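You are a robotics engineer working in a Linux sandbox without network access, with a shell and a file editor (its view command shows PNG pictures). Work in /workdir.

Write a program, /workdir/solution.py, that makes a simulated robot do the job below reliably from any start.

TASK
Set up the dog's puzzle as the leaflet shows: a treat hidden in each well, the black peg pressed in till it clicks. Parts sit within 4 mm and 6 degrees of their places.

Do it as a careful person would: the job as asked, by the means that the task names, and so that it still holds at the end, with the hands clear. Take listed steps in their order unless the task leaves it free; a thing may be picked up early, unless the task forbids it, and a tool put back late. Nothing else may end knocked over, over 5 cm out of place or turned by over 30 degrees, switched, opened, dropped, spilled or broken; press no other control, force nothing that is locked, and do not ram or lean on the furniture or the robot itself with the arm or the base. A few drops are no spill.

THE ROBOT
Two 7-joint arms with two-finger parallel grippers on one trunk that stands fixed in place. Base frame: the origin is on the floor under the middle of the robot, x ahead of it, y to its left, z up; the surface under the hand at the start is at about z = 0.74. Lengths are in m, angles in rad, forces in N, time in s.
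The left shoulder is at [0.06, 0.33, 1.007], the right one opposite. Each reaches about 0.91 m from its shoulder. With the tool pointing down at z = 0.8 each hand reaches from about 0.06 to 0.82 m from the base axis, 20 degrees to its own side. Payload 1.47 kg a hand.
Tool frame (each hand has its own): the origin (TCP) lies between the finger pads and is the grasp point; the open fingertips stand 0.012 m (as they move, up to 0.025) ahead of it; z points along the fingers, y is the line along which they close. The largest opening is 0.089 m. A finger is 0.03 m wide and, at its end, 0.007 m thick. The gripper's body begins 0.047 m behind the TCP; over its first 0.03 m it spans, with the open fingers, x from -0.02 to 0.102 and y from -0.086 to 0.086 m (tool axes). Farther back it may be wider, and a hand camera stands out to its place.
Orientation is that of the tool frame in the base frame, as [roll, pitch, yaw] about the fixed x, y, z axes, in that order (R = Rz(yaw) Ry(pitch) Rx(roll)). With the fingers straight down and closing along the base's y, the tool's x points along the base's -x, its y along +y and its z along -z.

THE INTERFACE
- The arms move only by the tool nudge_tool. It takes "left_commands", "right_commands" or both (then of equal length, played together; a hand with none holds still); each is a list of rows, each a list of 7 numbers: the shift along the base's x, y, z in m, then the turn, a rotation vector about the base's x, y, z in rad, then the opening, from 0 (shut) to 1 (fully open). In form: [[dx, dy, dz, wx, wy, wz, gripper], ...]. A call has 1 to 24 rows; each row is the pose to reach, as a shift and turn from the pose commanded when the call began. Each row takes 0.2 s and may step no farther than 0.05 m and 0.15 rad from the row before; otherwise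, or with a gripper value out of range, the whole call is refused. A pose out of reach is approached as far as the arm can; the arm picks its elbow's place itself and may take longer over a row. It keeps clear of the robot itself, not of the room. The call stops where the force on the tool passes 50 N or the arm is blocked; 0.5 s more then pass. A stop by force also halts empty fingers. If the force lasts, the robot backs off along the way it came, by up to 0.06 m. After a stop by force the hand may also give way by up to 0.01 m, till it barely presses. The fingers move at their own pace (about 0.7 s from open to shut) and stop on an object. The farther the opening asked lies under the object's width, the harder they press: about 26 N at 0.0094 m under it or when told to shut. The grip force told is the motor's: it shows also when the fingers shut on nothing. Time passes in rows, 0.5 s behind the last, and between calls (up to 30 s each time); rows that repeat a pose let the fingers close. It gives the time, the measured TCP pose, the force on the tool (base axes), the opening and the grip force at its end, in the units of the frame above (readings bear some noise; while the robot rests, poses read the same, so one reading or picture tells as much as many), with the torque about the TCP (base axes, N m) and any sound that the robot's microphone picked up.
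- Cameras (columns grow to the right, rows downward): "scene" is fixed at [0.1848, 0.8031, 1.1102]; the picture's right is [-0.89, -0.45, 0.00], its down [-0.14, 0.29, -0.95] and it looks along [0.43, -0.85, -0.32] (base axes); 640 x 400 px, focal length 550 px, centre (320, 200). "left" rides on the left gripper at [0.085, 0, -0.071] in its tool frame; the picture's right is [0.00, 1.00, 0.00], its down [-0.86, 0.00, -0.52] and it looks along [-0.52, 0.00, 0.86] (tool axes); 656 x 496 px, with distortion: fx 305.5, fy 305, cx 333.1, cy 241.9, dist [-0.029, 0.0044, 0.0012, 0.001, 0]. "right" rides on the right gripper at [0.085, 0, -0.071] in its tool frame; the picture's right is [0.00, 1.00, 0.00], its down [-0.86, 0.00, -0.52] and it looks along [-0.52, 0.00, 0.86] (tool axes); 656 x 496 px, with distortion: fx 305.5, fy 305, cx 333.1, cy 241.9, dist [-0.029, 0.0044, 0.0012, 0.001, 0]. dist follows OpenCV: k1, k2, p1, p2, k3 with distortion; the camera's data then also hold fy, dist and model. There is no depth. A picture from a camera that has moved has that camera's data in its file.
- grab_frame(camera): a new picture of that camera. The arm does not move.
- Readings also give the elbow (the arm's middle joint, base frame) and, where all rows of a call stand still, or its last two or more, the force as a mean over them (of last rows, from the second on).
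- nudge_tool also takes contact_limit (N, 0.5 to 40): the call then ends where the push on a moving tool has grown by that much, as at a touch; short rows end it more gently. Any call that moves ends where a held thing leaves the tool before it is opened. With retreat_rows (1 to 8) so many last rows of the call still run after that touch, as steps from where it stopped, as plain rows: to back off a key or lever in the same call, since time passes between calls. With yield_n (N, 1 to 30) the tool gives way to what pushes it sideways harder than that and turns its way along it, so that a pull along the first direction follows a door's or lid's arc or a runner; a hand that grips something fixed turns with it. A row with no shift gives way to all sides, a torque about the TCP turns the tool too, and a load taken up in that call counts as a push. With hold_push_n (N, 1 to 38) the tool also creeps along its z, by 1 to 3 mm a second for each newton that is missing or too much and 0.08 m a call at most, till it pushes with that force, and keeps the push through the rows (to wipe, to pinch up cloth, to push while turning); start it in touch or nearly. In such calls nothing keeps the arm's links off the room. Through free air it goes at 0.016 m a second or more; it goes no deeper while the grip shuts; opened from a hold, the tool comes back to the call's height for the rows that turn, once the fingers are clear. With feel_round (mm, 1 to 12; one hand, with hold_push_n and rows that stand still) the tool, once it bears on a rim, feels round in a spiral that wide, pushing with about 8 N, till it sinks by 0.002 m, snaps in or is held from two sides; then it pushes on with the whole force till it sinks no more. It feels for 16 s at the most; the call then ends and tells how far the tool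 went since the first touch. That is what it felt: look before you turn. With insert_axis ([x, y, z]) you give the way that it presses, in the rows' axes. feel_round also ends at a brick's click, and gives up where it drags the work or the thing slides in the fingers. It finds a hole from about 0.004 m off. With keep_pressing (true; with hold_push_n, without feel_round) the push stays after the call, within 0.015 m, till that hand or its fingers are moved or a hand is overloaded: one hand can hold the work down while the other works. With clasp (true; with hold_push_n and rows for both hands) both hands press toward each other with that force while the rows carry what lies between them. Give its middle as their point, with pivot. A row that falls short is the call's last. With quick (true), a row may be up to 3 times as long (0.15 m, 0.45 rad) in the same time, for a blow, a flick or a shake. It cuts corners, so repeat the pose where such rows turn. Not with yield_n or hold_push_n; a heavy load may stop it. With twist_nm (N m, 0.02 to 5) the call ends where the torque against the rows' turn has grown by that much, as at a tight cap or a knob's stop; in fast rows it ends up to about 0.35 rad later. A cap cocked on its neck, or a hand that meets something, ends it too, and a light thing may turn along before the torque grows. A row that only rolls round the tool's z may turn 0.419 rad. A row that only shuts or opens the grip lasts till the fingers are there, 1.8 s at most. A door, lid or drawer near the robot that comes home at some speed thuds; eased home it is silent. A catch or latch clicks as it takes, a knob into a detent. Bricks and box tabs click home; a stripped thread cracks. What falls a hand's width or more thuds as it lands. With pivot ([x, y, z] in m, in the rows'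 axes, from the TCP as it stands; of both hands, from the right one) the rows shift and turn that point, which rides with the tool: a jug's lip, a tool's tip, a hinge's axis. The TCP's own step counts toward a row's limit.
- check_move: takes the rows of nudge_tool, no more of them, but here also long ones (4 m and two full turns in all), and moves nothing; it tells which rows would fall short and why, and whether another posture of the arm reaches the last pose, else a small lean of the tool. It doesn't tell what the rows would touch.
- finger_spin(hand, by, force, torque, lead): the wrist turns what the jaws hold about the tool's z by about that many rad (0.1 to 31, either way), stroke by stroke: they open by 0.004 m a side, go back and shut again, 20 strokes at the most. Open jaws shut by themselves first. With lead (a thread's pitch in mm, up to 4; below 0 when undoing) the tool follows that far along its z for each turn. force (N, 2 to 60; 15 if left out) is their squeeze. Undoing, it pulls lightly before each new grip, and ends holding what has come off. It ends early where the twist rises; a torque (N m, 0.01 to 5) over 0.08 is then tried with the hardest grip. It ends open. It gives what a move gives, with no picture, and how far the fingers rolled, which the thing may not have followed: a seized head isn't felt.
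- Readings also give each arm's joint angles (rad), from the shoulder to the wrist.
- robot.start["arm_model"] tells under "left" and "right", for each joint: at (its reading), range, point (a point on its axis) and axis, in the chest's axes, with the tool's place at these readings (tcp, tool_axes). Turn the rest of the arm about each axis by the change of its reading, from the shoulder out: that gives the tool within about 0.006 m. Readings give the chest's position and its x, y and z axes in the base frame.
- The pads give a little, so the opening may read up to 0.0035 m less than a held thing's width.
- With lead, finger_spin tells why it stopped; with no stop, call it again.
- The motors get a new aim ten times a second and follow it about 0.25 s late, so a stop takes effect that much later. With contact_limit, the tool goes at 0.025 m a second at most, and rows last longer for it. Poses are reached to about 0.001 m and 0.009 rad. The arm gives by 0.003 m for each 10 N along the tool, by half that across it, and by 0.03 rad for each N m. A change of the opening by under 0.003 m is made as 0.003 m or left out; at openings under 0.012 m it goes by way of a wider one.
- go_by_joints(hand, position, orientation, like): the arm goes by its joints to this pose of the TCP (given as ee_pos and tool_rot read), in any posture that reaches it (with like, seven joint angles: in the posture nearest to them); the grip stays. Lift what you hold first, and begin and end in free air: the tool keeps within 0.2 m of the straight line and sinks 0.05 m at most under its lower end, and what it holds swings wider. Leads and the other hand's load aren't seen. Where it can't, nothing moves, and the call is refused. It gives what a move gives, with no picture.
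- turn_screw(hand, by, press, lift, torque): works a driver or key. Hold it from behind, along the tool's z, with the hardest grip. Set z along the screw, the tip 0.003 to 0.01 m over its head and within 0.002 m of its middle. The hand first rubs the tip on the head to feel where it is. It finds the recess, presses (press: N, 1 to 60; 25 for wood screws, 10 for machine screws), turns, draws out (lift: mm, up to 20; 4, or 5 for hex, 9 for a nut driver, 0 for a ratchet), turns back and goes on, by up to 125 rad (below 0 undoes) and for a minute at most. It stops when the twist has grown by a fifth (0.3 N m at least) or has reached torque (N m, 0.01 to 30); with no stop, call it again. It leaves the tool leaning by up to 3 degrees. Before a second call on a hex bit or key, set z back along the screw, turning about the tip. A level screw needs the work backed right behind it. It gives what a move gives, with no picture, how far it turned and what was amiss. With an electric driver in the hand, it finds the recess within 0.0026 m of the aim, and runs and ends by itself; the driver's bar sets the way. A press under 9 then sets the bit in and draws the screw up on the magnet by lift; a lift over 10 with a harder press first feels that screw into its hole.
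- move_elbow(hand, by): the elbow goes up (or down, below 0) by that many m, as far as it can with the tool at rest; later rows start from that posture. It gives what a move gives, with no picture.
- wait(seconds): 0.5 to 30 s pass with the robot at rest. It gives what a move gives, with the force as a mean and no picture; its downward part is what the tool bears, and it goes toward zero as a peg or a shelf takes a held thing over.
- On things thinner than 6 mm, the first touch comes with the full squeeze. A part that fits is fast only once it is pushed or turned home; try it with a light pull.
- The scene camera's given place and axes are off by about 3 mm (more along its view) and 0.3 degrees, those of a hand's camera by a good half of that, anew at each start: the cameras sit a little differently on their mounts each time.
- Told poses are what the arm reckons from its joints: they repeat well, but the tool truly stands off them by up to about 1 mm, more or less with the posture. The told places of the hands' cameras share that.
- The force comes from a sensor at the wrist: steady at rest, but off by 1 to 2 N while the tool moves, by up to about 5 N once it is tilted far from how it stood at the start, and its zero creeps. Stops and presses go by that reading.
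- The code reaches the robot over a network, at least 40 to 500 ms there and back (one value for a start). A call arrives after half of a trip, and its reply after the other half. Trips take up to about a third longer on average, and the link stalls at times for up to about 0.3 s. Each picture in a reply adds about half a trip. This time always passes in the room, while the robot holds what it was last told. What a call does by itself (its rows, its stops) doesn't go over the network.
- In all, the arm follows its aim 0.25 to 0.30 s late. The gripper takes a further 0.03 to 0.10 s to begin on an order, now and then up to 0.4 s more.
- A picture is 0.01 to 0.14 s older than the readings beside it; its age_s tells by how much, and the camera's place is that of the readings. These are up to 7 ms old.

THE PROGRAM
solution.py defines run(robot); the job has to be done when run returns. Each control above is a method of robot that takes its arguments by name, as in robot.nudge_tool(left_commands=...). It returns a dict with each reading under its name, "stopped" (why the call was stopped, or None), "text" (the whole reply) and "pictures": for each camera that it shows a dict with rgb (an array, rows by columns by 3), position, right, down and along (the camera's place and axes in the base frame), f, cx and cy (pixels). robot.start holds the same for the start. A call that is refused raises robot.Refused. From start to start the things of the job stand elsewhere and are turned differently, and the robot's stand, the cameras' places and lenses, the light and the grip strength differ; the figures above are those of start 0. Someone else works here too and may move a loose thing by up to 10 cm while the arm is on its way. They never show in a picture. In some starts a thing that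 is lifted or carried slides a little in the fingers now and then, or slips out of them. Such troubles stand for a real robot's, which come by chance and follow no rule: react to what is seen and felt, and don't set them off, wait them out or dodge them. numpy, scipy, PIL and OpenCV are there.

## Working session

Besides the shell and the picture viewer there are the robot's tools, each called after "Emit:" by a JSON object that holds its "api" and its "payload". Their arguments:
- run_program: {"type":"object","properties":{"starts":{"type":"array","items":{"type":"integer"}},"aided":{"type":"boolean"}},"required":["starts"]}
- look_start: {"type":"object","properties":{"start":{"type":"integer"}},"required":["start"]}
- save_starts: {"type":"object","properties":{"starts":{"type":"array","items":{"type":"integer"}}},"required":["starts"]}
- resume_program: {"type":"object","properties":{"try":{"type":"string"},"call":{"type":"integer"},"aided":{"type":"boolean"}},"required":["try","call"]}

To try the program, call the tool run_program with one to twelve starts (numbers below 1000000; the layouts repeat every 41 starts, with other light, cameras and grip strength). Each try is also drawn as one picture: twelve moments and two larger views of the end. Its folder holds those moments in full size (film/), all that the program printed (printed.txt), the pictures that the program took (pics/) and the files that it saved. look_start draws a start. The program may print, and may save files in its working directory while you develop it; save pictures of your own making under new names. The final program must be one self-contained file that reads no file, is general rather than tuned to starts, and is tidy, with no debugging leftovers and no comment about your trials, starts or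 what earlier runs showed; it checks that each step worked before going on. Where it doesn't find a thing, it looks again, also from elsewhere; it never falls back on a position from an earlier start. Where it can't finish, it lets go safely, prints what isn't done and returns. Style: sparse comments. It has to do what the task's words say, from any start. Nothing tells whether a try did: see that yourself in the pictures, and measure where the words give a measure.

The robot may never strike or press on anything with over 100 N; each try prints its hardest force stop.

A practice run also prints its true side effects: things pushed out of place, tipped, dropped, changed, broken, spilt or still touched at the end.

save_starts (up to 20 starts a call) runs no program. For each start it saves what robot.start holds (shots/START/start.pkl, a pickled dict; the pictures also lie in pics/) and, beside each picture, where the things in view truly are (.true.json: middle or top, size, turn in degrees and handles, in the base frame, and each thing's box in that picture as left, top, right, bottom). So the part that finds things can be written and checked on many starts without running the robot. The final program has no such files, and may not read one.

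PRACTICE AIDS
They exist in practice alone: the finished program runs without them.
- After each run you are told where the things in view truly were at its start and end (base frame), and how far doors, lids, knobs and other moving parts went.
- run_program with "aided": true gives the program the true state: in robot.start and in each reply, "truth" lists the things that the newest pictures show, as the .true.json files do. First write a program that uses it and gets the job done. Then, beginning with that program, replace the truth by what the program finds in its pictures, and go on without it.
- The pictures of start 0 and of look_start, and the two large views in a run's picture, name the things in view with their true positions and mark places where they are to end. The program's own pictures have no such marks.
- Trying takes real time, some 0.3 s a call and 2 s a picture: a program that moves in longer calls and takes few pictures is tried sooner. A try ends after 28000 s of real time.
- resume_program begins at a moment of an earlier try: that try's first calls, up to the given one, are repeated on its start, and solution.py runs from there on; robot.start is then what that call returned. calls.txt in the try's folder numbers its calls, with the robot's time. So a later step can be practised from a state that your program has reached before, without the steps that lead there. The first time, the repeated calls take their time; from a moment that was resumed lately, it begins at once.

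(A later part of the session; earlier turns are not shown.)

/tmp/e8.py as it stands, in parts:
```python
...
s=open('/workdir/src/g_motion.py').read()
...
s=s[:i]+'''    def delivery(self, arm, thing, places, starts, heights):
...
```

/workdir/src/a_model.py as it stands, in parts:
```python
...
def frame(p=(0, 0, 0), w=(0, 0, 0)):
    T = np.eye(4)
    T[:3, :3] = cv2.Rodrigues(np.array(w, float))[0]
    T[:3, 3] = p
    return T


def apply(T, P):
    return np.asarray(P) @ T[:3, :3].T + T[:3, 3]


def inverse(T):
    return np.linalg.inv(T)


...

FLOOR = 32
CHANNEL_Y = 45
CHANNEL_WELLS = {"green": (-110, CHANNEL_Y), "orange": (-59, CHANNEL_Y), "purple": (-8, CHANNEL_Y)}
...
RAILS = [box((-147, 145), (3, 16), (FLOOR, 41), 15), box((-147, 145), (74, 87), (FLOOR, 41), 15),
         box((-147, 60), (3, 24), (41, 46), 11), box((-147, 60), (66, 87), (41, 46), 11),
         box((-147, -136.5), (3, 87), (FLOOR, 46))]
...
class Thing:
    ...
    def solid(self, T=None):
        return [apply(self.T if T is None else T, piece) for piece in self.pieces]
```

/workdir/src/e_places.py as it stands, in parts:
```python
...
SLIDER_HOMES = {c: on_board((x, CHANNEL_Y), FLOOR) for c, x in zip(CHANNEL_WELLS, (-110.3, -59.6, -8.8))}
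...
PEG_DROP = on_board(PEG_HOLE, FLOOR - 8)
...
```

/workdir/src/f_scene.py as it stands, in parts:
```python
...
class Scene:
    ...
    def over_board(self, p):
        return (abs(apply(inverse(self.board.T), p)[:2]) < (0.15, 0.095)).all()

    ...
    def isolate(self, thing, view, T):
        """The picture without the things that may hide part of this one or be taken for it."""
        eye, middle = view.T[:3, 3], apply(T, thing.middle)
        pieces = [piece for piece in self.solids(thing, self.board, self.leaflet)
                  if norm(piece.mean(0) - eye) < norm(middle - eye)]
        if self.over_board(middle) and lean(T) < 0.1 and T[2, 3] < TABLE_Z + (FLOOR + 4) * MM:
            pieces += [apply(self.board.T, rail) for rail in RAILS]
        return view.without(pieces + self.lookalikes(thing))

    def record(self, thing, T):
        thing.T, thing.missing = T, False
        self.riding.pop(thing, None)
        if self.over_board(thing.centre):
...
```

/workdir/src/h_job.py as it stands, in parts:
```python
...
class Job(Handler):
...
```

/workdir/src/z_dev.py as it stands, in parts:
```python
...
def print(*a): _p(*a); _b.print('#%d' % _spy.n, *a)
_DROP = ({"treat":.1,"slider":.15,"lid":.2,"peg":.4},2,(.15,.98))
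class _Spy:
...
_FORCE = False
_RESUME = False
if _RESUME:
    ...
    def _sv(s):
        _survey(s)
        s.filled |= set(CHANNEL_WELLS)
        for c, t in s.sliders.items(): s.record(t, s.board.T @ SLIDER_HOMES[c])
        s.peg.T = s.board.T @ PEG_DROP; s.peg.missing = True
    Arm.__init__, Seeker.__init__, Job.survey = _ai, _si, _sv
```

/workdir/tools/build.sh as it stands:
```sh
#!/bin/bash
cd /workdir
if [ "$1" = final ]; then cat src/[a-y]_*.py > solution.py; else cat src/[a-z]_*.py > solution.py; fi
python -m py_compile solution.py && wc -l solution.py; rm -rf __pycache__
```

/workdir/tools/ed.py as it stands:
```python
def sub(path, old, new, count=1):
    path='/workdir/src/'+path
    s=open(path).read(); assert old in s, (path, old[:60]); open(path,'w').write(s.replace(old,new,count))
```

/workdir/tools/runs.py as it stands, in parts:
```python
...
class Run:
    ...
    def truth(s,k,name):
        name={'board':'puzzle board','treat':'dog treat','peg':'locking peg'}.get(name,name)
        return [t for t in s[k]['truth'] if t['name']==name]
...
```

```bash
cd /workdir/tools; python - <<'E'
from ed import sub
sub('f_scene.py','''            pieces += [apply(self.board.T, rail) for rail in RAILS]
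''','''            pieces += [apply(self.board.T, rail) for rail in RAILS]
        at, seen_from = apply(inverse(self.board.T), [middle, eye])[:, :2]
        beyond = abs(at) > BOARD_HALF
        if beyond.any() and (seen_from * np.sign(at) < BOARD_HALF)[beyond].all():       # seen across the board
            pieces += self.board.solid()
''')
sub('f_scene.py','[:2]) < (0.15, 0.095)).all()','[:2]) < BOARD_HALF).all()')
sub('a_model.py','''FLOOR = 32
''','''BOARD_HALF = (0.15, 0.095)
FLOOR = 32
''')
E
(time timeout 560 python t35.py 200 '028_*' '027_*' '022_start4*' '022_start5[1-4]'  > /tmp/t35_after.txt 2>&1); paste - - < /tmp/t35_before.txt | sed 's/  */ /g' > /tmp/a; paste - - < /tmp/t35_after.txt | sed 's/  */ /g' > /tmp/b; diff /tmp/a /tmp/b | grep '^>' | cut -c1-170; python - <<'E'
from runs import *
R=Run('022_start50')
for k in (54,55,56,57,58,60,63,66,72,75,79): print(k,R[k]['chain'],R.truth(k,'peg'), )
print(R.truth(66,'board'))
E
```

```text
> 028_start143 44 peg was True 0.63 lean 132.4 | err [ 0.95 0.72 -0.79] yaw 38.0 tilt 131	 now True [ 0.91 0.69 -0.76] lean 132.3 true 131
> 028_start147 36 peg was False 0.27 e	 now True [ 2.71 -1.47 -2.87] lean 82.5 true 83
> 028_start147 49 peg was False 0.30 e	 now True [ 2.9 -1.34 -2.4 ] lean 82.5 true 83
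> 028_start147 54 peg was False 0.25 e	 now True [ 3.27 -1.47 -2.38] lean 82.5 true 83
> 028_start147 65 peg was False 0.14 e	 now True [ 6.01 1.1 -3.13] lean 82.5 true 83
> 028_start147 79 peg was False 0.26 e	 now True [ 2.72 -1.34 -2.84] lean 82.5 true 83
> 028_start147 96 peg was False 0.29 e	 now True [ 2.58 -1.09 -2.64] lean 82.5 true 83
> 028_start147 100 peg was True 0.45 lean 82.5 | err [ 1.52 -0.53 -2.08] yaw -53.0 tilt 83	 now True [ 1.53 -0.52 -2.07] lean 82.5 true 83
54 bring<lock [{'name': 'locking peg', 'centre': [0.761, -0.397, 0.78], 'size': [0.024, 0.024, 0.052], 'yaw': -72.0, 'tilt': 84, 'foot_top_z': [0.761, 0.799]}]
55 view_of<locate [{'name': 'locking peg', 'centre': [1.009, -0.429, 0.01], 'size': [0.024, 0.024, 0.052], 'yaw': 142.0, 'tilt': 82, 'foot_top_z': [-0.008, 0.029]}]
56 view_of<examine [{'name': 'locking peg', 'centre': [1.009, -0.429, 0.01], 'size': [0.024, 0.024, 0.052], 'yaw': 142.0, 'tilt': 82, 'foot_top_z': [-0.008, 0.029]}]
57 view_of<examine [{'name': 'locking peg', 'centre': [1.009, -0.429, 0.01], 'size': [0.024, 0.024, 0.052], 'yaw': 142.0, 'tilt': 82, 'foot_top_z': [-0.008, 0.029]}]
58 view_of<examine [{'name': 'locking peg', 'centre': [1.009, -0.429, 0.01], 'size': [0.024, 0.024, 0.052], 'yaw': 142.0, 'tilt': 82, 'foot_top_z': [-0.008, 0.029]}]
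60 view_of<examine [{'name': 'locking peg', 'centre': [1.009, -0.429, 0.01], 'size': [0.024, 0.024, 0.052], 'yaw': 142.0, 'tilt': 82, 'foot_top_z': [-0.008, 0.029]}]
63 view_of<examine [{'name': 'locking peg', 'centre': [1.009, -0.429, 0.01], 'size': [0.024, 0.024, 0.052], 'yaw': 142.0, 'tilt': 82, 'foot_top_z': [-0.008, 0.029]}]
66 view_of<examine [{'name': 'locking peg', 'centre': [1.009, -0.429, 0.01], 'size': [0.024, 0.024, 0.052], 'yaw': 142.0, 'tilt': 82, 'foot_top_z': [-0.008, 0.029]}]
72 view_of<examine [{'name': 'locking peg', 'centre': [1.009, -0.429, 0.01], 'size': [0.024, 0.024, 0.052], 'yaw': 142.0, 'tilt': 82, 'foot_top_z': [-0.008, 0.029]}]
75 view_of<examine [{'name': 'locking peg', 'centre': [1.009, -0.429, 0.01], 'size': [0.024, 0.024, 0.052], 'yaw': 142.0, 'tilt': 82, 'foot_top_z': [-0.008, 0.029]}]
79 view_of<examine [{'name': 'locking peg', 'centre': [1.009, -0.429, 0.01], 'size': [0.024, 0.024, 0.052], 'yaw': 142.0, 'tilt': 82, 'foot_top_z': [-0.008, 0.029]}]
[{'name': 'puzzle board', 'centre': [0.554, -0.05, 0.763], 'size': [0.3, 0.19, 0.046], 'yaw': -100.0, 'tilt': 0, 'foot_top_z': [0.74, 0.786]}]
real	1m21.431s
user	2m38.777s
sys	0m1.105s
```

```bash
cd /workdir/tools; timeout 570 python sim.py "range(0,6)" 2>&1 | tail -12 | cut -c1-220; ./build.sh
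```

```text
0 tL1.8 tL1.3 tL0.9 tL1.6 tL1.4 sR0.8 sR0.8 sR0.7 sR1.4 pR7.8 pR4.4 pR4.2 tL1.5 tL0.8 tL0.6 lL0.8 lL0.5 lL0.9 lL4.6 lL6.3 lL6.6 B[(10, ''), (10, '')] n222 cpu77  
1 tL1.8 tL1.4 tL1.7 tL1.4 sR0.7 sR0.7 sR2.3 pR5.2 tL1.0 tL1.2 tL0.7 tL0.4 lL0.9 lL0.9 lL1.5 B[(76, ''), (105, 'slider')] n196 cpu33  
2 tL1.7 tL1.3 tL1.5 tL1.3 tL1.7 sR0.9 sR0.6 sR2.1 sR0.9 pR4.0 pR4.1 tL1.1 tL0.5 tL0.9 tL0.4 tL0.9 lL0.6 lL0.8 lL0.5 lL0.8 B[(75, ''), (81, '')] n217 cpu48  
3 tL1.9 tL1.3 tL1.1 tL0.8 tL1.4 sR0.5 sR1.4 sR1.4 sR0.7 pXX pR6.2 pR5.6 pR4.2 tL0.9 tL0.9 tL0.3 tL0.8 lL0.6 lL1.8 lL0.8 B[(37, ''), (48, '')] n221 cpu44  
4 tL1.9 tL1.3 tL1.4 sR1.0 sR0.7 sR1.3 sR0.9 pXX pR6.0 pR4.1 pR4.3 tL1.3 tL0.7 tL0.7 lL1.3 lL0.9 lL5.4 B[(63, 'slider'), (82, '')] n212 cpu46  
5 tL1.8 tL1.2 tL1.6 sR3.2 sR3.2 sR0.7 sR0.5 sR0.6 pR4.2 tL1.2 tL0.6 tL1.0 tL0.5 tL0.9 lL1.0 lL1.1 lL0.7 lL0.6 B[(31, ''), (60, '')] n214 cpu50  
1951 solution.py
```

Emit:
{"api": "run_program", "payload": {"starts": [104,108,147,151,89,96], "aided": true}}

```text
start 104: the program ran to its end; ended at 773 s after 372 calls; force stops 0; side effects: none; picture: runs/029_start104/film.png
truly, at the start (base frame, m): puzzle board middle [0.59, -0.056, 0.763], turned -91.0 degrees; dog treat middle [0.625, 0.264, 0.752], turned -98.0 degrees; dog treat middle [0.631, 0.219, 0.752], turned -91.0 degrees; dog treat middle [0.637, 0.175, 0.752], turned -84.0 degrees; dog treat middle [0.671, 0.27, 0.752], turned -77.0 degrees; dog treat middle [0.676, 0.225, 0.752], turned -70.0 degrees; dog treat middle [0.682, 0.181, 0.752], turned -63.0 degrees; blue lid middle [0.652, 0.383, 0.759], turned -26.0 degrees; red lid middle [0.777, 0.305, 0.759], turned -149.0 degrees; yellow lid middle [0.765, 0.124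, 0.759], turned -130.0 degrees; orange slider middle [0.5, -0.281, 0.757], turned -101.0 degrees; purple slider middle [0.622, -0.304, 0.757], turned 87.0 degrees; green slider middle [0.611, -0.444, 0.757], turned 33.0 degrees; locking peg middle [0.698, -0.261, 0.75], turned 55.0 degrees; cup lid middle [0.597, 0.807, 0.747], turned -90.0 degrees; grounds cup middle [0.587, 0.907, 0.774], turned -90.0 degrees
truly, at the end (base frame, m): puzzle board middle [0.59, -0.056, 0.763], turned -91.0 degrees; blue lid middle [0.538, -0.15, 0.784], turned -86.0 degrees; red lid middle [0.542, 0.04, 0.784], turned -178.0 degrees; yellow lid middle [0.54, -0.055, 0.784], turned -146.0 degrees; orange slider middle [0.637, 0.003, 0.789], turned -91.0 degrees; purple slider middle [0.636, -0.047, 0.789], turned 89.0 degrees; green slider middle [0.638, 0.054, 0.789], turned 89.0 degrees; locking peg middle [0.635, -0.085, 0.773], turned 104.0 degrees
#106 Trying again: the orange slider slipped out of the fingers
#192 Trying again: the peg has shifted
#204 Trying again: the peg slipped out of the fingers
#372 The puzzle is set up.
#372 real 1462 cpu 99

start 108: the program ran to its end; ended at 562 s after 287 calls; force stops 0; side effects: none; picture: runs/029_start108/film.png
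truly, at the start (base frame, m): puzzle board middle [0.589, -0.044, 0.763], turned 106.0 degrees; dog treat middle [0.706, 0.27, 0.752], turned -111.0 degrees; dog treat middle [0.701, 0.225, 0.752], turned -104.0 degrees; dog treat middle [0.696, 0.18, 0.752], turned -97.0 degrees; dog treat middle [0.751, 0.265, 0.752], turned -90.0 degrees; dog treat middle [0.747, 0.22, 0.752], turned -83.0 degrees; dog treat middle [0.742, 0.176, 0.752], turned -76.0 degrees; blue lid middle [0.484, 0.195, 0.759], turned 77.0 degrees; red lid middle [0.567, 0.222, 0.759], turned -73.0 degrees; yellow lid middle [0.622, 0.358, 0.759], turned 120.0 degrees; orange slider middle [0.595, -0.29, 0.757], turned -31.0 degrees; purple slider middle [0.482, -0.287, 0.757], turned -168.0 degrees; green slider middle [0.779, -0.427, 0.757], turned 71.0 degrees; locking peg middle [0.676, -0.263, 0.75], turned -148.0 degrees; treat dish middle [0.724, 0.223, 0.746], turned -96.0 degrees
truly, at the end (base frame, m): puzzle board middle [0.589, -0.044, 0.763], turned 106.0 degrees; blue lid middle [0.611, 0.061, 0.784], turned 67.0 degrees; red lid middle [0.663, -0.121, 0.784], turned -24.0 degrees; yellow lid middle [0.637, -0.03, 0.784], turned 74.0 degrees; orange slider middle [0.562, -0.114, 0.789], turned -74.0 degrees; purple slider middle [0.547, -0.064, 0.789], turned -74.0 degrees; green slider middle [0.576, -0.162, 0.789], turned 106.0 degrees; locking peg middle [0.538, -0.029, 0.773], turned 146.0 degrees; peg block middle [0.707, -0.323, 0.749], turned -90.0 degrees
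#287 The puzzle is set up.
#287 real 1056 cpu 58

start 147: the program ran to its end; ended at 790 s after 354 calls; force stops 0; side effects: none; picture: runs/029_start147/film.png
truly, at the start (base frame, m): puzzle board middle [0.499, -0.03, 0.763], turned 12.0 degrees; dog treat middle [0.67, 0.311, 0.752], turned -122.0 degrees; dog treat middle [0.656, 0.268, 0.752], turned -115.0 degrees; dog treat middle [0.643, 0.225, 0.752], turned -108.0 degrees; dog treat middle [0.714, 0.297, 0.752], turned -101.0 degrees; dog treat middle [0.7, 0.254, 0.752], turned -94.0 degrees; dog treat middle [0.687, 0.211, 0.752], turned -87.0 degrees; blue lid middle [0.799, 0.284, 0.759], turned -29.0 degrees; red lid middle [0.812, 0.38, 0.759], turned -126.0 degrees; yellow lid middle [0.673, 0.409, 0.759], turned -71.0 degrees; orange slider middle [0.791, -0.398, 0.757], turned -87.0 degrees; purple slider middle [0.746, -0.184, 0.757], turned -41.0 degrees; green slider middle [0.616, -0.317, 0.757], turned 11.0 degrees; locking peg middle [0.633, -0.407, 0.75], turned 6.0 degrees; peg block middle [0.707, -0.273, 0.749], turned -90.0 degrees
truly, at the end (base frame, m): puzzle board middle [0.499, -0.03, 0.763], turned 12.0 degrees; blue lid middle [0.602, -0.059, 0.784], turned -53.0 degrees; red lid middle [0.416, -0.098, 0.784], turned 143.0 degrees; yellow lid middle [0.509, -0.079, 0.784], turned -40.0 degrees; orange slider middle [0.432, 0.003, 0.789], turned 12.0 degrees; purple slider middle [0.483, 0.013, 0.789], turned 12.0 degrees; green slider middle [0.383, -0.008, 0.789], turned 11.0 degrees; locking peg middle [0.517, 0.02, 0.773], turned -11.0 degrees
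#73 Trying again: the treat slipped out of the fingers
#161 Trying again: the peg slipped out of the fingers
#260 Trying again: the yellow lid slipped out of the fingers
#354 The puzzle is set up.
#354 real 1477 cpu 109

start 151: the program ran to its end; ended at 545 s after 281 calls; force stops 0; side effects: none; picture: runs/029_start151/film.png
truly, at the start (base frame, m): puzzle board middle [0.526, -0.02, 0.763], turned -173.0 degrees; dog treat middle [0.673, 0.258, 0.752], turned -123.0 degrees; dog treat middle [0.659, 0.215, 0.752], turned -116.0 degrees; dog treat middle [0.645, 0.173, 0.752], turned -109.0 degrees; dog treat middle [0.717, 0.244, 0.752], turned -102.0 degrees; dog treat middle [0.703, 0.201, 0.752], turned -95.0 degrees; dog treat middle [0.689, 0.158, 0.752], turned -88.0 degrees; blue lid middle [0.51, 0.211, 0.759], turned -68.0 degrees; red lid middle [0.828, 0.307, 0.759], turned 43.0 degrees; yellow lid middle [0.69, 0.358, 0.759], turned 97.0 degrees; orange slider middle [0.586, -0.467, 0.757], turned 173.0 degrees; purple slider middle [0.513, -0.335, 0.757], turned -86.0 degrees; green slider middle [0.501, -0.219, 0.757], turned 174.0 degrees; locking peg middle [0.605, -0.259, 0.75], turned -165.0 degrees; peg block middle [0.707, -0.273, 0.749], turned -90.0 degrees; treat dish middle [0.681, 0.208, 0.746], turned -108.0 degrees
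truly, at the end (base frame, m): puzzle board middle [0.525, -0.02, 0.763], turned -173.0 degrees; blue lid middle [0.423, 0.017, 0.784], turned -97.0 degrees; red lid middle [0.613, 0.041, 0.784], turned -8.0 degrees; yellow lid middle [0.518, 0.029, 0.784], turned 69.0 degrees; orange slider middle [0.59, -0.056, 0.789], turned -173.0 degrees; purple slider middle [0.539, -0.063, 0.789], turned 8.0 degrees; green slider middle [0.641, -0.05, 0.789], turned -173.0 degrees; locking peg middle [0.503, -0.068, 0.773], turned -151.0 degrees
#174 Trying again: the treat slipped out of the fingers
#226 Trying again: the treat slipped out of the fingers
#281 The puzzle is set up.
#281 real 1078 cpu 51

start 89: the program ran to its end; ended at 673 s after 312 calls; force stops 0; side effects: none; picture: runs/029_start89/film.png
truly, at the start (base frame, m): puzzle board middle [0.575, -0.036, 0.763], turned -89.0 degrees; dog treat middle [0.693, 0.273, 0.752], turned -101.0 degrees; dog treat middle [0.697, 0.228, 0.752], turned -94.0 degrees; dog treat middle [0.7, 0.183, 0.752], turned -87.0 degrees; dog treat middle [0.739, 0.276, 0.752], turned -80.0 degrees; dog treat middle [0.742, 0.231, 0.752], turned -73.0 degrees; dog treat middle [0.746, 0.187, 0.752], turned -66.0 degrees; blue lid middle [0.608, 0.321, 0.759], turned -66.0 degrees; red lid middle [0.854, 0.186, 0.759], turned -122.0 degrees; yellow lid middle [0.521, 0.25, 0.759], turned 111.0 degrees; orange slider middle [0.75, -0.102, 0.757], turned -1.0 degrees; purple slider middle [0.618, -0.411, 0.757], turned 132.0 degrees; green slider middle [0.454, -0.463, 0.757], turned 152.0 degrees; locking peg middle [0.443, -0.239, 0.75], turned -176.0 degrees; peg block middle [0.707, -0.323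, 0.749], turned -90.0 degrees
truly, at the end (base frame, m): puzzle board middle [0.575, -0.036, 0.763], turned -89.0 degrees; blue lid middle [0.526, -0.132, 0.784], turned -107.0 degrees; red lid middle [0.523, 0.057, 0.784], turned 134.0 degrees; yellow lid middle [0.525, -0.037, 0.784], turned 86.0 degrees; orange slider middle [0.619, 0.024, 0.789], turned -89.0 degrees; purple slider middle [0.62, -0.026, 0.789], turned 91.0 degrees; green slider middle [0.619, 0.075, 0.789], turned 91.0 degrees; locking peg middle [0.62, -0.063, 0.773], turned -59.0 degrees; peg block middle [0.707, -0.323, 0.749], turned -90.0 degrees
#82 Trying again: the green slider slipped out of the fingers
#157 Trying again: the purple slider is not where it was
#312 The puzzle is set up.
#312 real 1152 cpu 64

start 96: the program ran to its end; ended at 643 s after 299 calls; force stops 0; side effects: none; picture: runs/029_start96/film.png
truly, at the start (base frame, m): puzzle board middle [0.57, -0.17, 0.763], turned -95.0 degrees; dog treat middle [0.691, 0.186, 0.752], turned -107.0 degrees; dog treat middle [0.69, 0.141, 0.752], turned -100.0 degrees; dog treat middle [0.689, 0.096, 0.752], turned -93.0 degrees; dog treat middle [0.737, 0.185, 0.752], turned -86.0 degrees; dog treat middle [0.736, 0.14, 0.752], turned -79.0 degrees; dog treat middle [0.735, 0.095, 0.752], turned -72.0 degrees; blue lid middle [0.878, 0.178, 0.759], turned 20.0 degrees; red lid middle [0.582, 0.052, 0.759], turned 3.0 degrees; yellow lid middle [0.419, 0.25, 0.759], turned 168.0 degrees; orange slider middle [0.732, -0.322, 0.757], turned -61.0 degrees; purple slider middle [0.827, -0.436, 0.757], turned 36.0 degrees; green slider middle [0.477, -0.479, 0.757], turned 61.0 degrees; locking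 peg middle [0.775, -0.115, 0.75], turned 96.0 degrees; treat dish middle [0.713, 0.141, 0.746], turned -92.0 degrees
truly, at the end (base frame, m): puzzle board middle [0.57, -0.169, 0.763], turned -95.0 degrees; blue lid middle [0.512, -0.26, 0.784], turned -51.0 degrees; red lid middle [0.527, -0.07, 0.784], turned -1.0 degrees; yellow lid middle [0.52, -0.164, 0.784], turned 114.0 degrees; orange slider middle [0.619, -0.112, 0.789], turned -95.0 degrees; purple slider middle [0.615, -0.163, 0.789], turned 85.0 degrees; green slider middle [0.623, -0.062, 0.789], turned 85.0 degrees; locking peg middle [0.612, -0.2, 0.773], turned 124.0 degrees; peg block middle [0.707, -0.423, 0.749], turned -90.0 degrees
#162 Trying again: the peg slipped out of the fingers
#299 The puzzle is set up.
#299 real 1174 cpu 61
```

```bash
cd /workdir/tools; python - <<'E'
from ed import sub
sub('z_dev.py','''_DROP = ({"treat":.1,"slider":.15,"lid":.2,"peg":.4},2,(.15,.98))''','''_DROP = None and ({"treat":.1,"slider":.15,"lid":.2,"peg":.4},2,(.15,.98))''')
sub('z_dev.py','_RESUME = False','_RESUME = True')
sub('z_dev.py','''        for c, t in s.sliders.items(): s.record(t, s.board.T @ SLIDER_HOMES[c])
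        s.peg.T = s.board.T @ PEG_DROP; s.peg.missing = True
''','''        s.record(s.sliders['green'], s.board.T @ SLIDER_HOMES['green'])
        s.sliders['orange'].T = frame((.572, -.297, .74)); s.sliders['orange'].missing = True
    _undone = Job.undone
    Job.undone = lambda s: [st for st in _undone(s) if 'slider' in st[0]]
    Job.inspect = lambda s: None
''')
E
./build.sh; sed -n 100,110p ../runs/028_start104/calls.txt | cut -c1-150
```

```text
1954 solution.py
100 201.8 s nudge_tool
101 203.1 s nudge_tool
102 205.6 s nudge_tool
103 207.9 s nudge_tool
104 209.0 s nudge_tool
105 210.6 s nudge_tool
106 211.7 s nudge_tool
107 214.3 s nudge_tool
108 214.5 s grab_frame
109 220.1 s nudge_tool
110 220.3 s grab_frame
```

Emit:
{"api": "resume_program", "payload": {"try": "028_start104", "call": 107, "aided": true}}

```text
start 104: the program ran to its end; ended at 550 s after 143 calls; force stops 0; side effects: none; picture: runs/030_start104/film.png
truly, at the start (base frame, m): puzzle board middle [0.59, -0.056, 0.763], turned -91.0 degrees; dog treat middle [0.625, 0.264, 0.752], turned -98.0 degrees; dog treat middle [0.631, 0.219, 0.752], turned -91.0 degrees; dog treat middle [0.637, 0.175, 0.752], turned -84.0 degrees; dog treat middle [0.671, 0.27, 0.752], turned -77.0 degrees; dog treat middle [0.676, 0.225, 0.752], turned -70.0 degrees; dog treat middle [0.682, 0.181, 0.752], turned -63.0 degrees; blue lid middle [0.652, 0.383, 0.759], turned -26.0 degrees; red lid middle [0.777, 0.305, 0.759], turned -149.0 degrees; yellow lid middle [0.765, 0.124, 0.759], turned -130.0 degrees; orange slider middle [0.5, -0.281, 0.757], turned -101.0 degrees; purple slider middle [0.622, -0.304, 0.757], turned 87.0 degrees; green slider middle [0.611, -0.444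, 0.757], turned 33.0 degrees; locking peg middle [0.698, -0.261, 0.75], turned 55.0 degrees; cup lid middle [0.597, 0.807, 0.747], turned -90.0 degrees; grounds cup middle [0.587, 0.907, 0.774], turned -90.0 degrees
truly, at the end (base frame, m): puzzle board middle [0.59, -0.056, 0.763], turned -91.0 degrees; dog treat middle [0.625, 0.264, 0.752], turned -98.0 degrees; dog treat middle [0.671, 0.27, 0.752], turned -77.0 degrees; dog treat middle [0.677, 0.225, 0.752], turned -70.0 degrees; blue lid middle [0.652, 0.383, 0.759], turned -26.0 degrees; red lid middle [0.777, 0.305, 0.759], turned -149.0 degrees; yellow lid middle [0.765, 0.124, 0.759], turned -130.0 degrees; orange slider middle [0.637, 0.003, 0.789], turned -91.0 degrees; purple slider middle [0.636, -0.048, 0.789], turned 89.0 degrees; green slider middle [0.636, 0.054, 0.789], turned 89.0 degrees; locking peg middle [0.698, -0.261, 0.75], turned 55.0 degrees
#48 Trying again: there is no way to bring the orange slider
#61 Trying again: there is no way to bring the orange slider
#141 The puzzle is set up.
#141 real 558 cpu 80
```

```bash
cd /workdir/tools; grep -n -A62 "Trying again" ../runs/030_start104/log.txt | cut -c1-190 | sed -n 1,75p; grep -n "LOOK.*examine" ../runs/030_start104/log.txt | head -12
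```

```text
71:Trying again: there is no way to bring the orange slider
72-#49 t334 r view_of<locate  [ 531.7 -322.6  901.2] F [-0.2, 0.1, -0.8] op 88.7/0  
73-#50 LOOK 21 right view_of<locate
74-#51 t339 r view_of<examine  [ 575.3 -327.3  861.5] F [-0.3, 0.8, 0.3] op 88.7/0  
75-#52 LOOK 22 right view_of<examine
76-#53 t343 r view_of<examine  [ 541.7 -306.1  861. ] F [0.4, 0.2, 0.1] op 88.7/0  
77-#54 LOOK 23 right view_of<examine
78-#55 t347 r view_of<examine  [ 573.4 -281.6  862.5] F [1.0, 0.8, 1.5] op 88.7/0  
79-#56 LOOK 24 right view_of<examine
80-    examine True [0.83] orange slider [ 571.95 -297.7   757.05] yaw 116.2 lean 128.1 | err [-0.05  0.3   0.05] yaw 116.0 tilt 128
81-    plan None orange slider cost inf None
82-    stages [0.77 0.77 0.77 0.77 0.77 0.77 0.77 0.77 0.77 0.77 0.77 0.77]
83-    plan None orange slider cost inf None
84-#57 t366 r poise<shove  [ 572.  -259.2  791.5] F [0.0, 0.5, 0.8] op 0.0/22  
85-#58 t368 r shove<bring {'contact_limit': 4} [ 571.7 -259.1  771.5] F [0.3, 0.6, 0.8] op 0.0/23  
86-#59 t373 r shove<bring {'contact_limit': 5} [ 571.9 -324.4  771.9] F [0.1, 0.8, 1.3] op 0.0/23  
87-#60 t374 r shove<bring {'contact_limit': 5} [ 571.6 -303.8  771.4] F [0.1, 0.6, 0.8] op 0.0/22  
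88-#61 t377 r rise<shove  [ 571.4 -303.9  851.5] F [0.0, 0.4, 0.7] op 0.0/23  
89:Trying again: there is no way to bring the orange slider
90-#62 t379 r view_of<locate  [ 529.4 -277.7  901.9] F [0.9, 0.2, 0.5] op 88.7/0  
91-#63 LOOK 25 right view_of<locate
92-#64 t382 r view_of<examine  [ 580.1 -384.6  861.1] F [-0.5, 0.7, -0.1] op 88.7/0  
93-#65 LOOK 26 right view_of<examine
94-#66 t386 r view_of<examine  [ 547.8 -359.8  861.3] F [0.3, 0.1, 0.3] op 88.7/0  
95-#67 LOOK 27 right view_of<examine
96-#68 t390 r view_of<examine  [ 582.9 -339.4  861.8] F [0.8, 0.5, 1.5] op 88.7/0  
97-#69 LOOK 28 right view_of<examine
98-    examine True [0.77] orange slider [ 575.98 -356.76  755.74] yaw -80.1 lean 120.2 | err [-0.02  0.24 -0.26] yaw 100.0 tilt 120
99-    plan None orange slider cost inf None
100-    stages [0.97 0.97 0.97 0.97 0.97 0.97 0.97 0.97 0.97 0.97 0.97 0.97]
101-    plan right orange slider cost 4.72 [ 0.58 -0.37  0.77  1.74 -0.18  0.  ]
102-#70 t410 r take<bring  [ 578.5 -369.8  822.3] F [0.9, 0.5, 1.0] op 74.1/0  
103-#71 LOOK 29 right take<bring
104-    sight True [0.50] orange slider [ 576.16 -357.28  755.58] yaw -79.7 lean 120.2 | err [ 0.16 -0.28 -0.42] yaw 100.0 tilt 120
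105-#72 t412 r take<bring  [ 578.4 -370.9  794.4] F [0.7, 0.8, 1.3] op 74.1/0  
106-#73 t414 r take<bring {'contact_limit': 4} [ 578.1 -370.6  772.4] F [0.9, 0.6, 1.0] op 74.1/0  
107-#74 t416 r grip<take  [ 578.1 -370.7  772.5] F [0.9, 0.6, 1.1] op 56.1/28  
108-#75 t418 r bring<slide {'contact_limit': 8} [ 578.1 -370.6  802.4] F [0.9, 0.1, 0.8] op 56.1/28  
109-#76 t422 r hover<set_down  [ 513.5 -306.5  799.7] F [-3.5, 0.8, -1.3] op 56.1/28  [-0.76  0.83  0.61  1.7   0.27  1.4  -2.39]
110-#77 LOOK 30 right hover<set_down
111-    sight_load (0.98) grip [25.56  1.06 18.37] axis [0.94 0.   0.33] orange slider [ 504.07 -288.    803.85] yaw 119.9 lean 53.9 | err [ 0.07  1.   -1.15] yaw -60.0 tilt 55
112-#78 t424 r set_down<bring  [ 512.5 -306.5  774.6] F [-3.3, 1.0, -1.8] op 56.1/27  [-0.75  0.87  0.59  1.71  0.25  1.36 -2.41]
113-#79 t426 r set_down<bring {'contact_limit': 4} [ 512.8 -306.1  765.3] F [-3.0, 0.8, -1.3] op 56.1/28  [-0.74  0.89  0.59  1.7   0.24  1.34 -2.41]
114-#80 t428 r grip<release  [ 512.7 -306.1  765.3] F [-3.0, 0.8, -1.2] op 62.9/0  [-0.74  0.89  0.59  1.7   0.24  1.34 -2.41]
115-#81 t430 r rise<release  [ 512.1 -306.4  825.6] F [-3.2, 1.1, -1.3] op 62.9/0  [-0.78  0.76  0.64  1.72  0.28  1.44 -2.38]
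116-#82 t432 r view_of<locate  [ 527.1 -327.9  901.4] F [-1.0, 0.8, -0.3] op 88.7/0  [-0.75  0.3   0.67  1.93  0.15  1.21 -2.25]
117-#83 t434 r swing_to<view_of {'hand': 'right'} [ 526.9 -328.   901.4] F [-1.2, 1.0, -0.2] op 88.7/0  [-0.16  0.25  0.02  1.92  0.33  1.25 -2.38]
118-#84 LOOK 31 right view_of<locate
119-#85 t438 r view_of<examine  [ 522.9 -326.7  880.6] F [0.1, 1.0, 0.8] op 88.7/0  
120-#86 t442 r view_of<examine  [ 519.7 -324.8  861.9] F [-0.5, 0.9, 0.0] op 88.7/0  
121-#87 LOOK 32 right view_of<examine
122-#88 t446 r view_of<examine  [ 485.9 -304.1  861.3] F [0.5, 0.3, 0.4] op 88.7/0  
123-#89 LOOK 33 right view_of<examine
124-#90 t450 r view_of<examine  [ 517.8 -279.9  861.4] F [1.2, 0.6, 1.4] op 88.7/0  
125-#91 LOOK 34 right view_of<examine
126-    examine True [0.86] orange slider [ 512.77 -304.79  757.12] yaw 119.9 lean 0.0 | err [0.77 0.21 0.12] yaw -60.0 tilt 0
127-    plan right orange slider cost 0.57 [ 0.51 -0.3   0.78  1.05  0.    0.  ]
128-#92 t456 r take<bring  [ 512.4 -305.5  830.7] F [0.3, 0.7, 0.9] op 42.2/0  
129-#93 LOOK 35 right take<bring
130-    sight True [0.75] orange slider [ 512.19 -305.31  755.85] yaw 119.8 lean 0.0 | err [ 0.19 -0.31 -1.15] yaw -60.0 tilt 0
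131-#94 t458 r take<bring  [ 512.4 -305.2  801.6] F [0.2, 0.8, 0.7] op 42.2/0  
132-#95 t460 r take<bring {'contact_limit': 4} [ 512.2 -305.6  779.6] F [0.3, 0.7, 0.8] op 42.2/0  
133-#96 t462 r grip<take  [ 512.2 -305.6  779.7] F [0.4, 0.7, 0.8] op 20.7/28  
134-#97 t464 r bring<slide {'contact_limit': 8} [ 512.6 -305.1  810.3] F [0.4, 0.8, 0.5] op 20.7/28  
135-#98 t467 r hover<set_down  [ 633.6 -161.6  847.9] F [-0.1, 0.7, 0.4] op 20.4/28  
136-#99 LOOK 36 right hover<set_down
137-    sight_load (0.84) grip [ 0.55 -0.44 10.8 ] axis [-0.02  0.04 -1.  ] orange slider [ 633.89 -160.41  826.12] yaw 89.8 lean 2.7 | err [-0.11  0.59 -0.88] yaw -91.0 tilt 4
138-    track_board (0.92) {0.89} board [591.19 -55.87 762.92] yaw -90.9 lean 0.0 | err [ 1.19  0.13 -0.08] yaw -91.0 tilt 0
139-#100 t469 r set_down<bring  [ 634.3 -161.3  823.7] F [0.5, 0.9, 0.6] op 20.4/28  
140-#101 t471 r set_down<bring {'contact_limit': 4} [ 634.5 -161.5  811.6] F [0.3, 0.5, 0.9] op 20.4/28 {'stopped': 'stopped in row 8 (right hand): the force on the tool changed by as much a
141-#102 t472 r grip<set_down  [ 634.3 -161.5  811.5] F [0.4, 0.6, 0.9] op 20.4/28  
142-#103 t474 r grip<release  [ 634.4 -161.5  811.6] F [0.4, 0.6, 0.9] op 26.9/0  
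143-#104 t476 r rise<release  [ 634.2 -161.7  871.4] F [0.2, 0.6, 0.5] op 26.9/0  
144-#105 t479 r take<shift  [ 634.6 -161.2  863.6] F [0.4, 0.8, 0.5] op 42.2/0  
145-#106 LOOK 37 right take<shift
62:#44 LOOK 18 right view_of<examine
64:#46 LOOK 19 right view_of<examine
66:#48 LOOK 20 right view_of<examine
75:#52 LOOK 22 right view_of<examine
77:#54 LOOK 23 right view_of<examine
79:#56 LOOK 24 right view_of<examine
93:#65 LOOK 26 right view_of<examine
95:#67 LOOK 27 right view_of<examine
97:#69 LOOK 28 right view_of<examine
121:#87 LOOK 32 right view_of<examine
123:#89 LOOK 33 right view_of<examine
125:#91 LOOK 34 right view_of<examine
```

View /workdir/runs/030_start104/film.png

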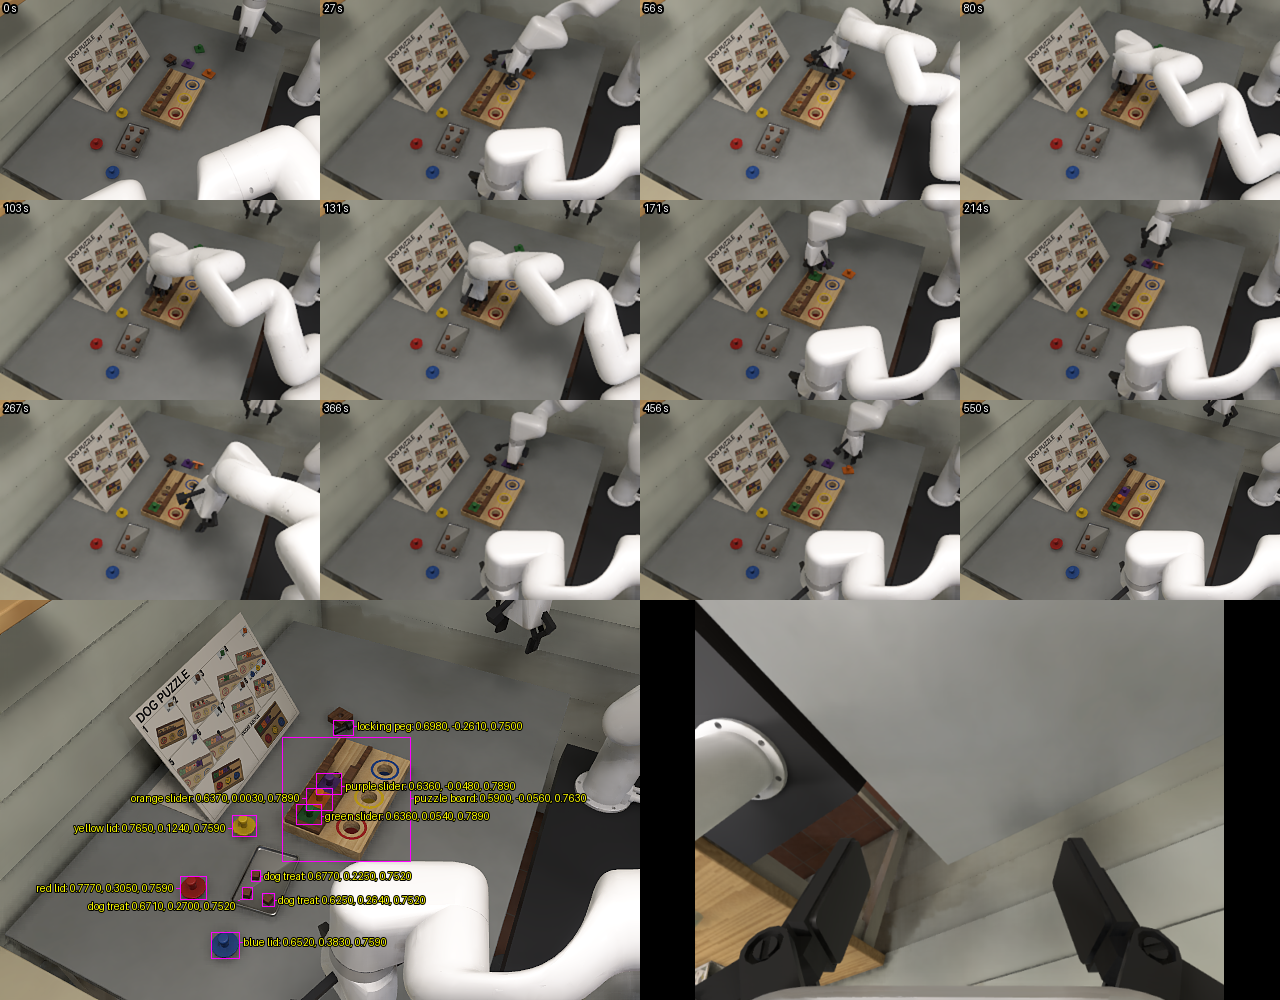

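```bash
cd /workdir/tools; python - <<'E'
from ed import sub
sub('z_dev.py','_RESUME = True','_RESUME = False')
E
./build.sh; rm -rf ../old/src9; cp -r ../src ../old/src9; df -h /workdir | tail -1
```

```text
1954 solution.py
/dev/vda        252G  7.7G   74G  10% /
```

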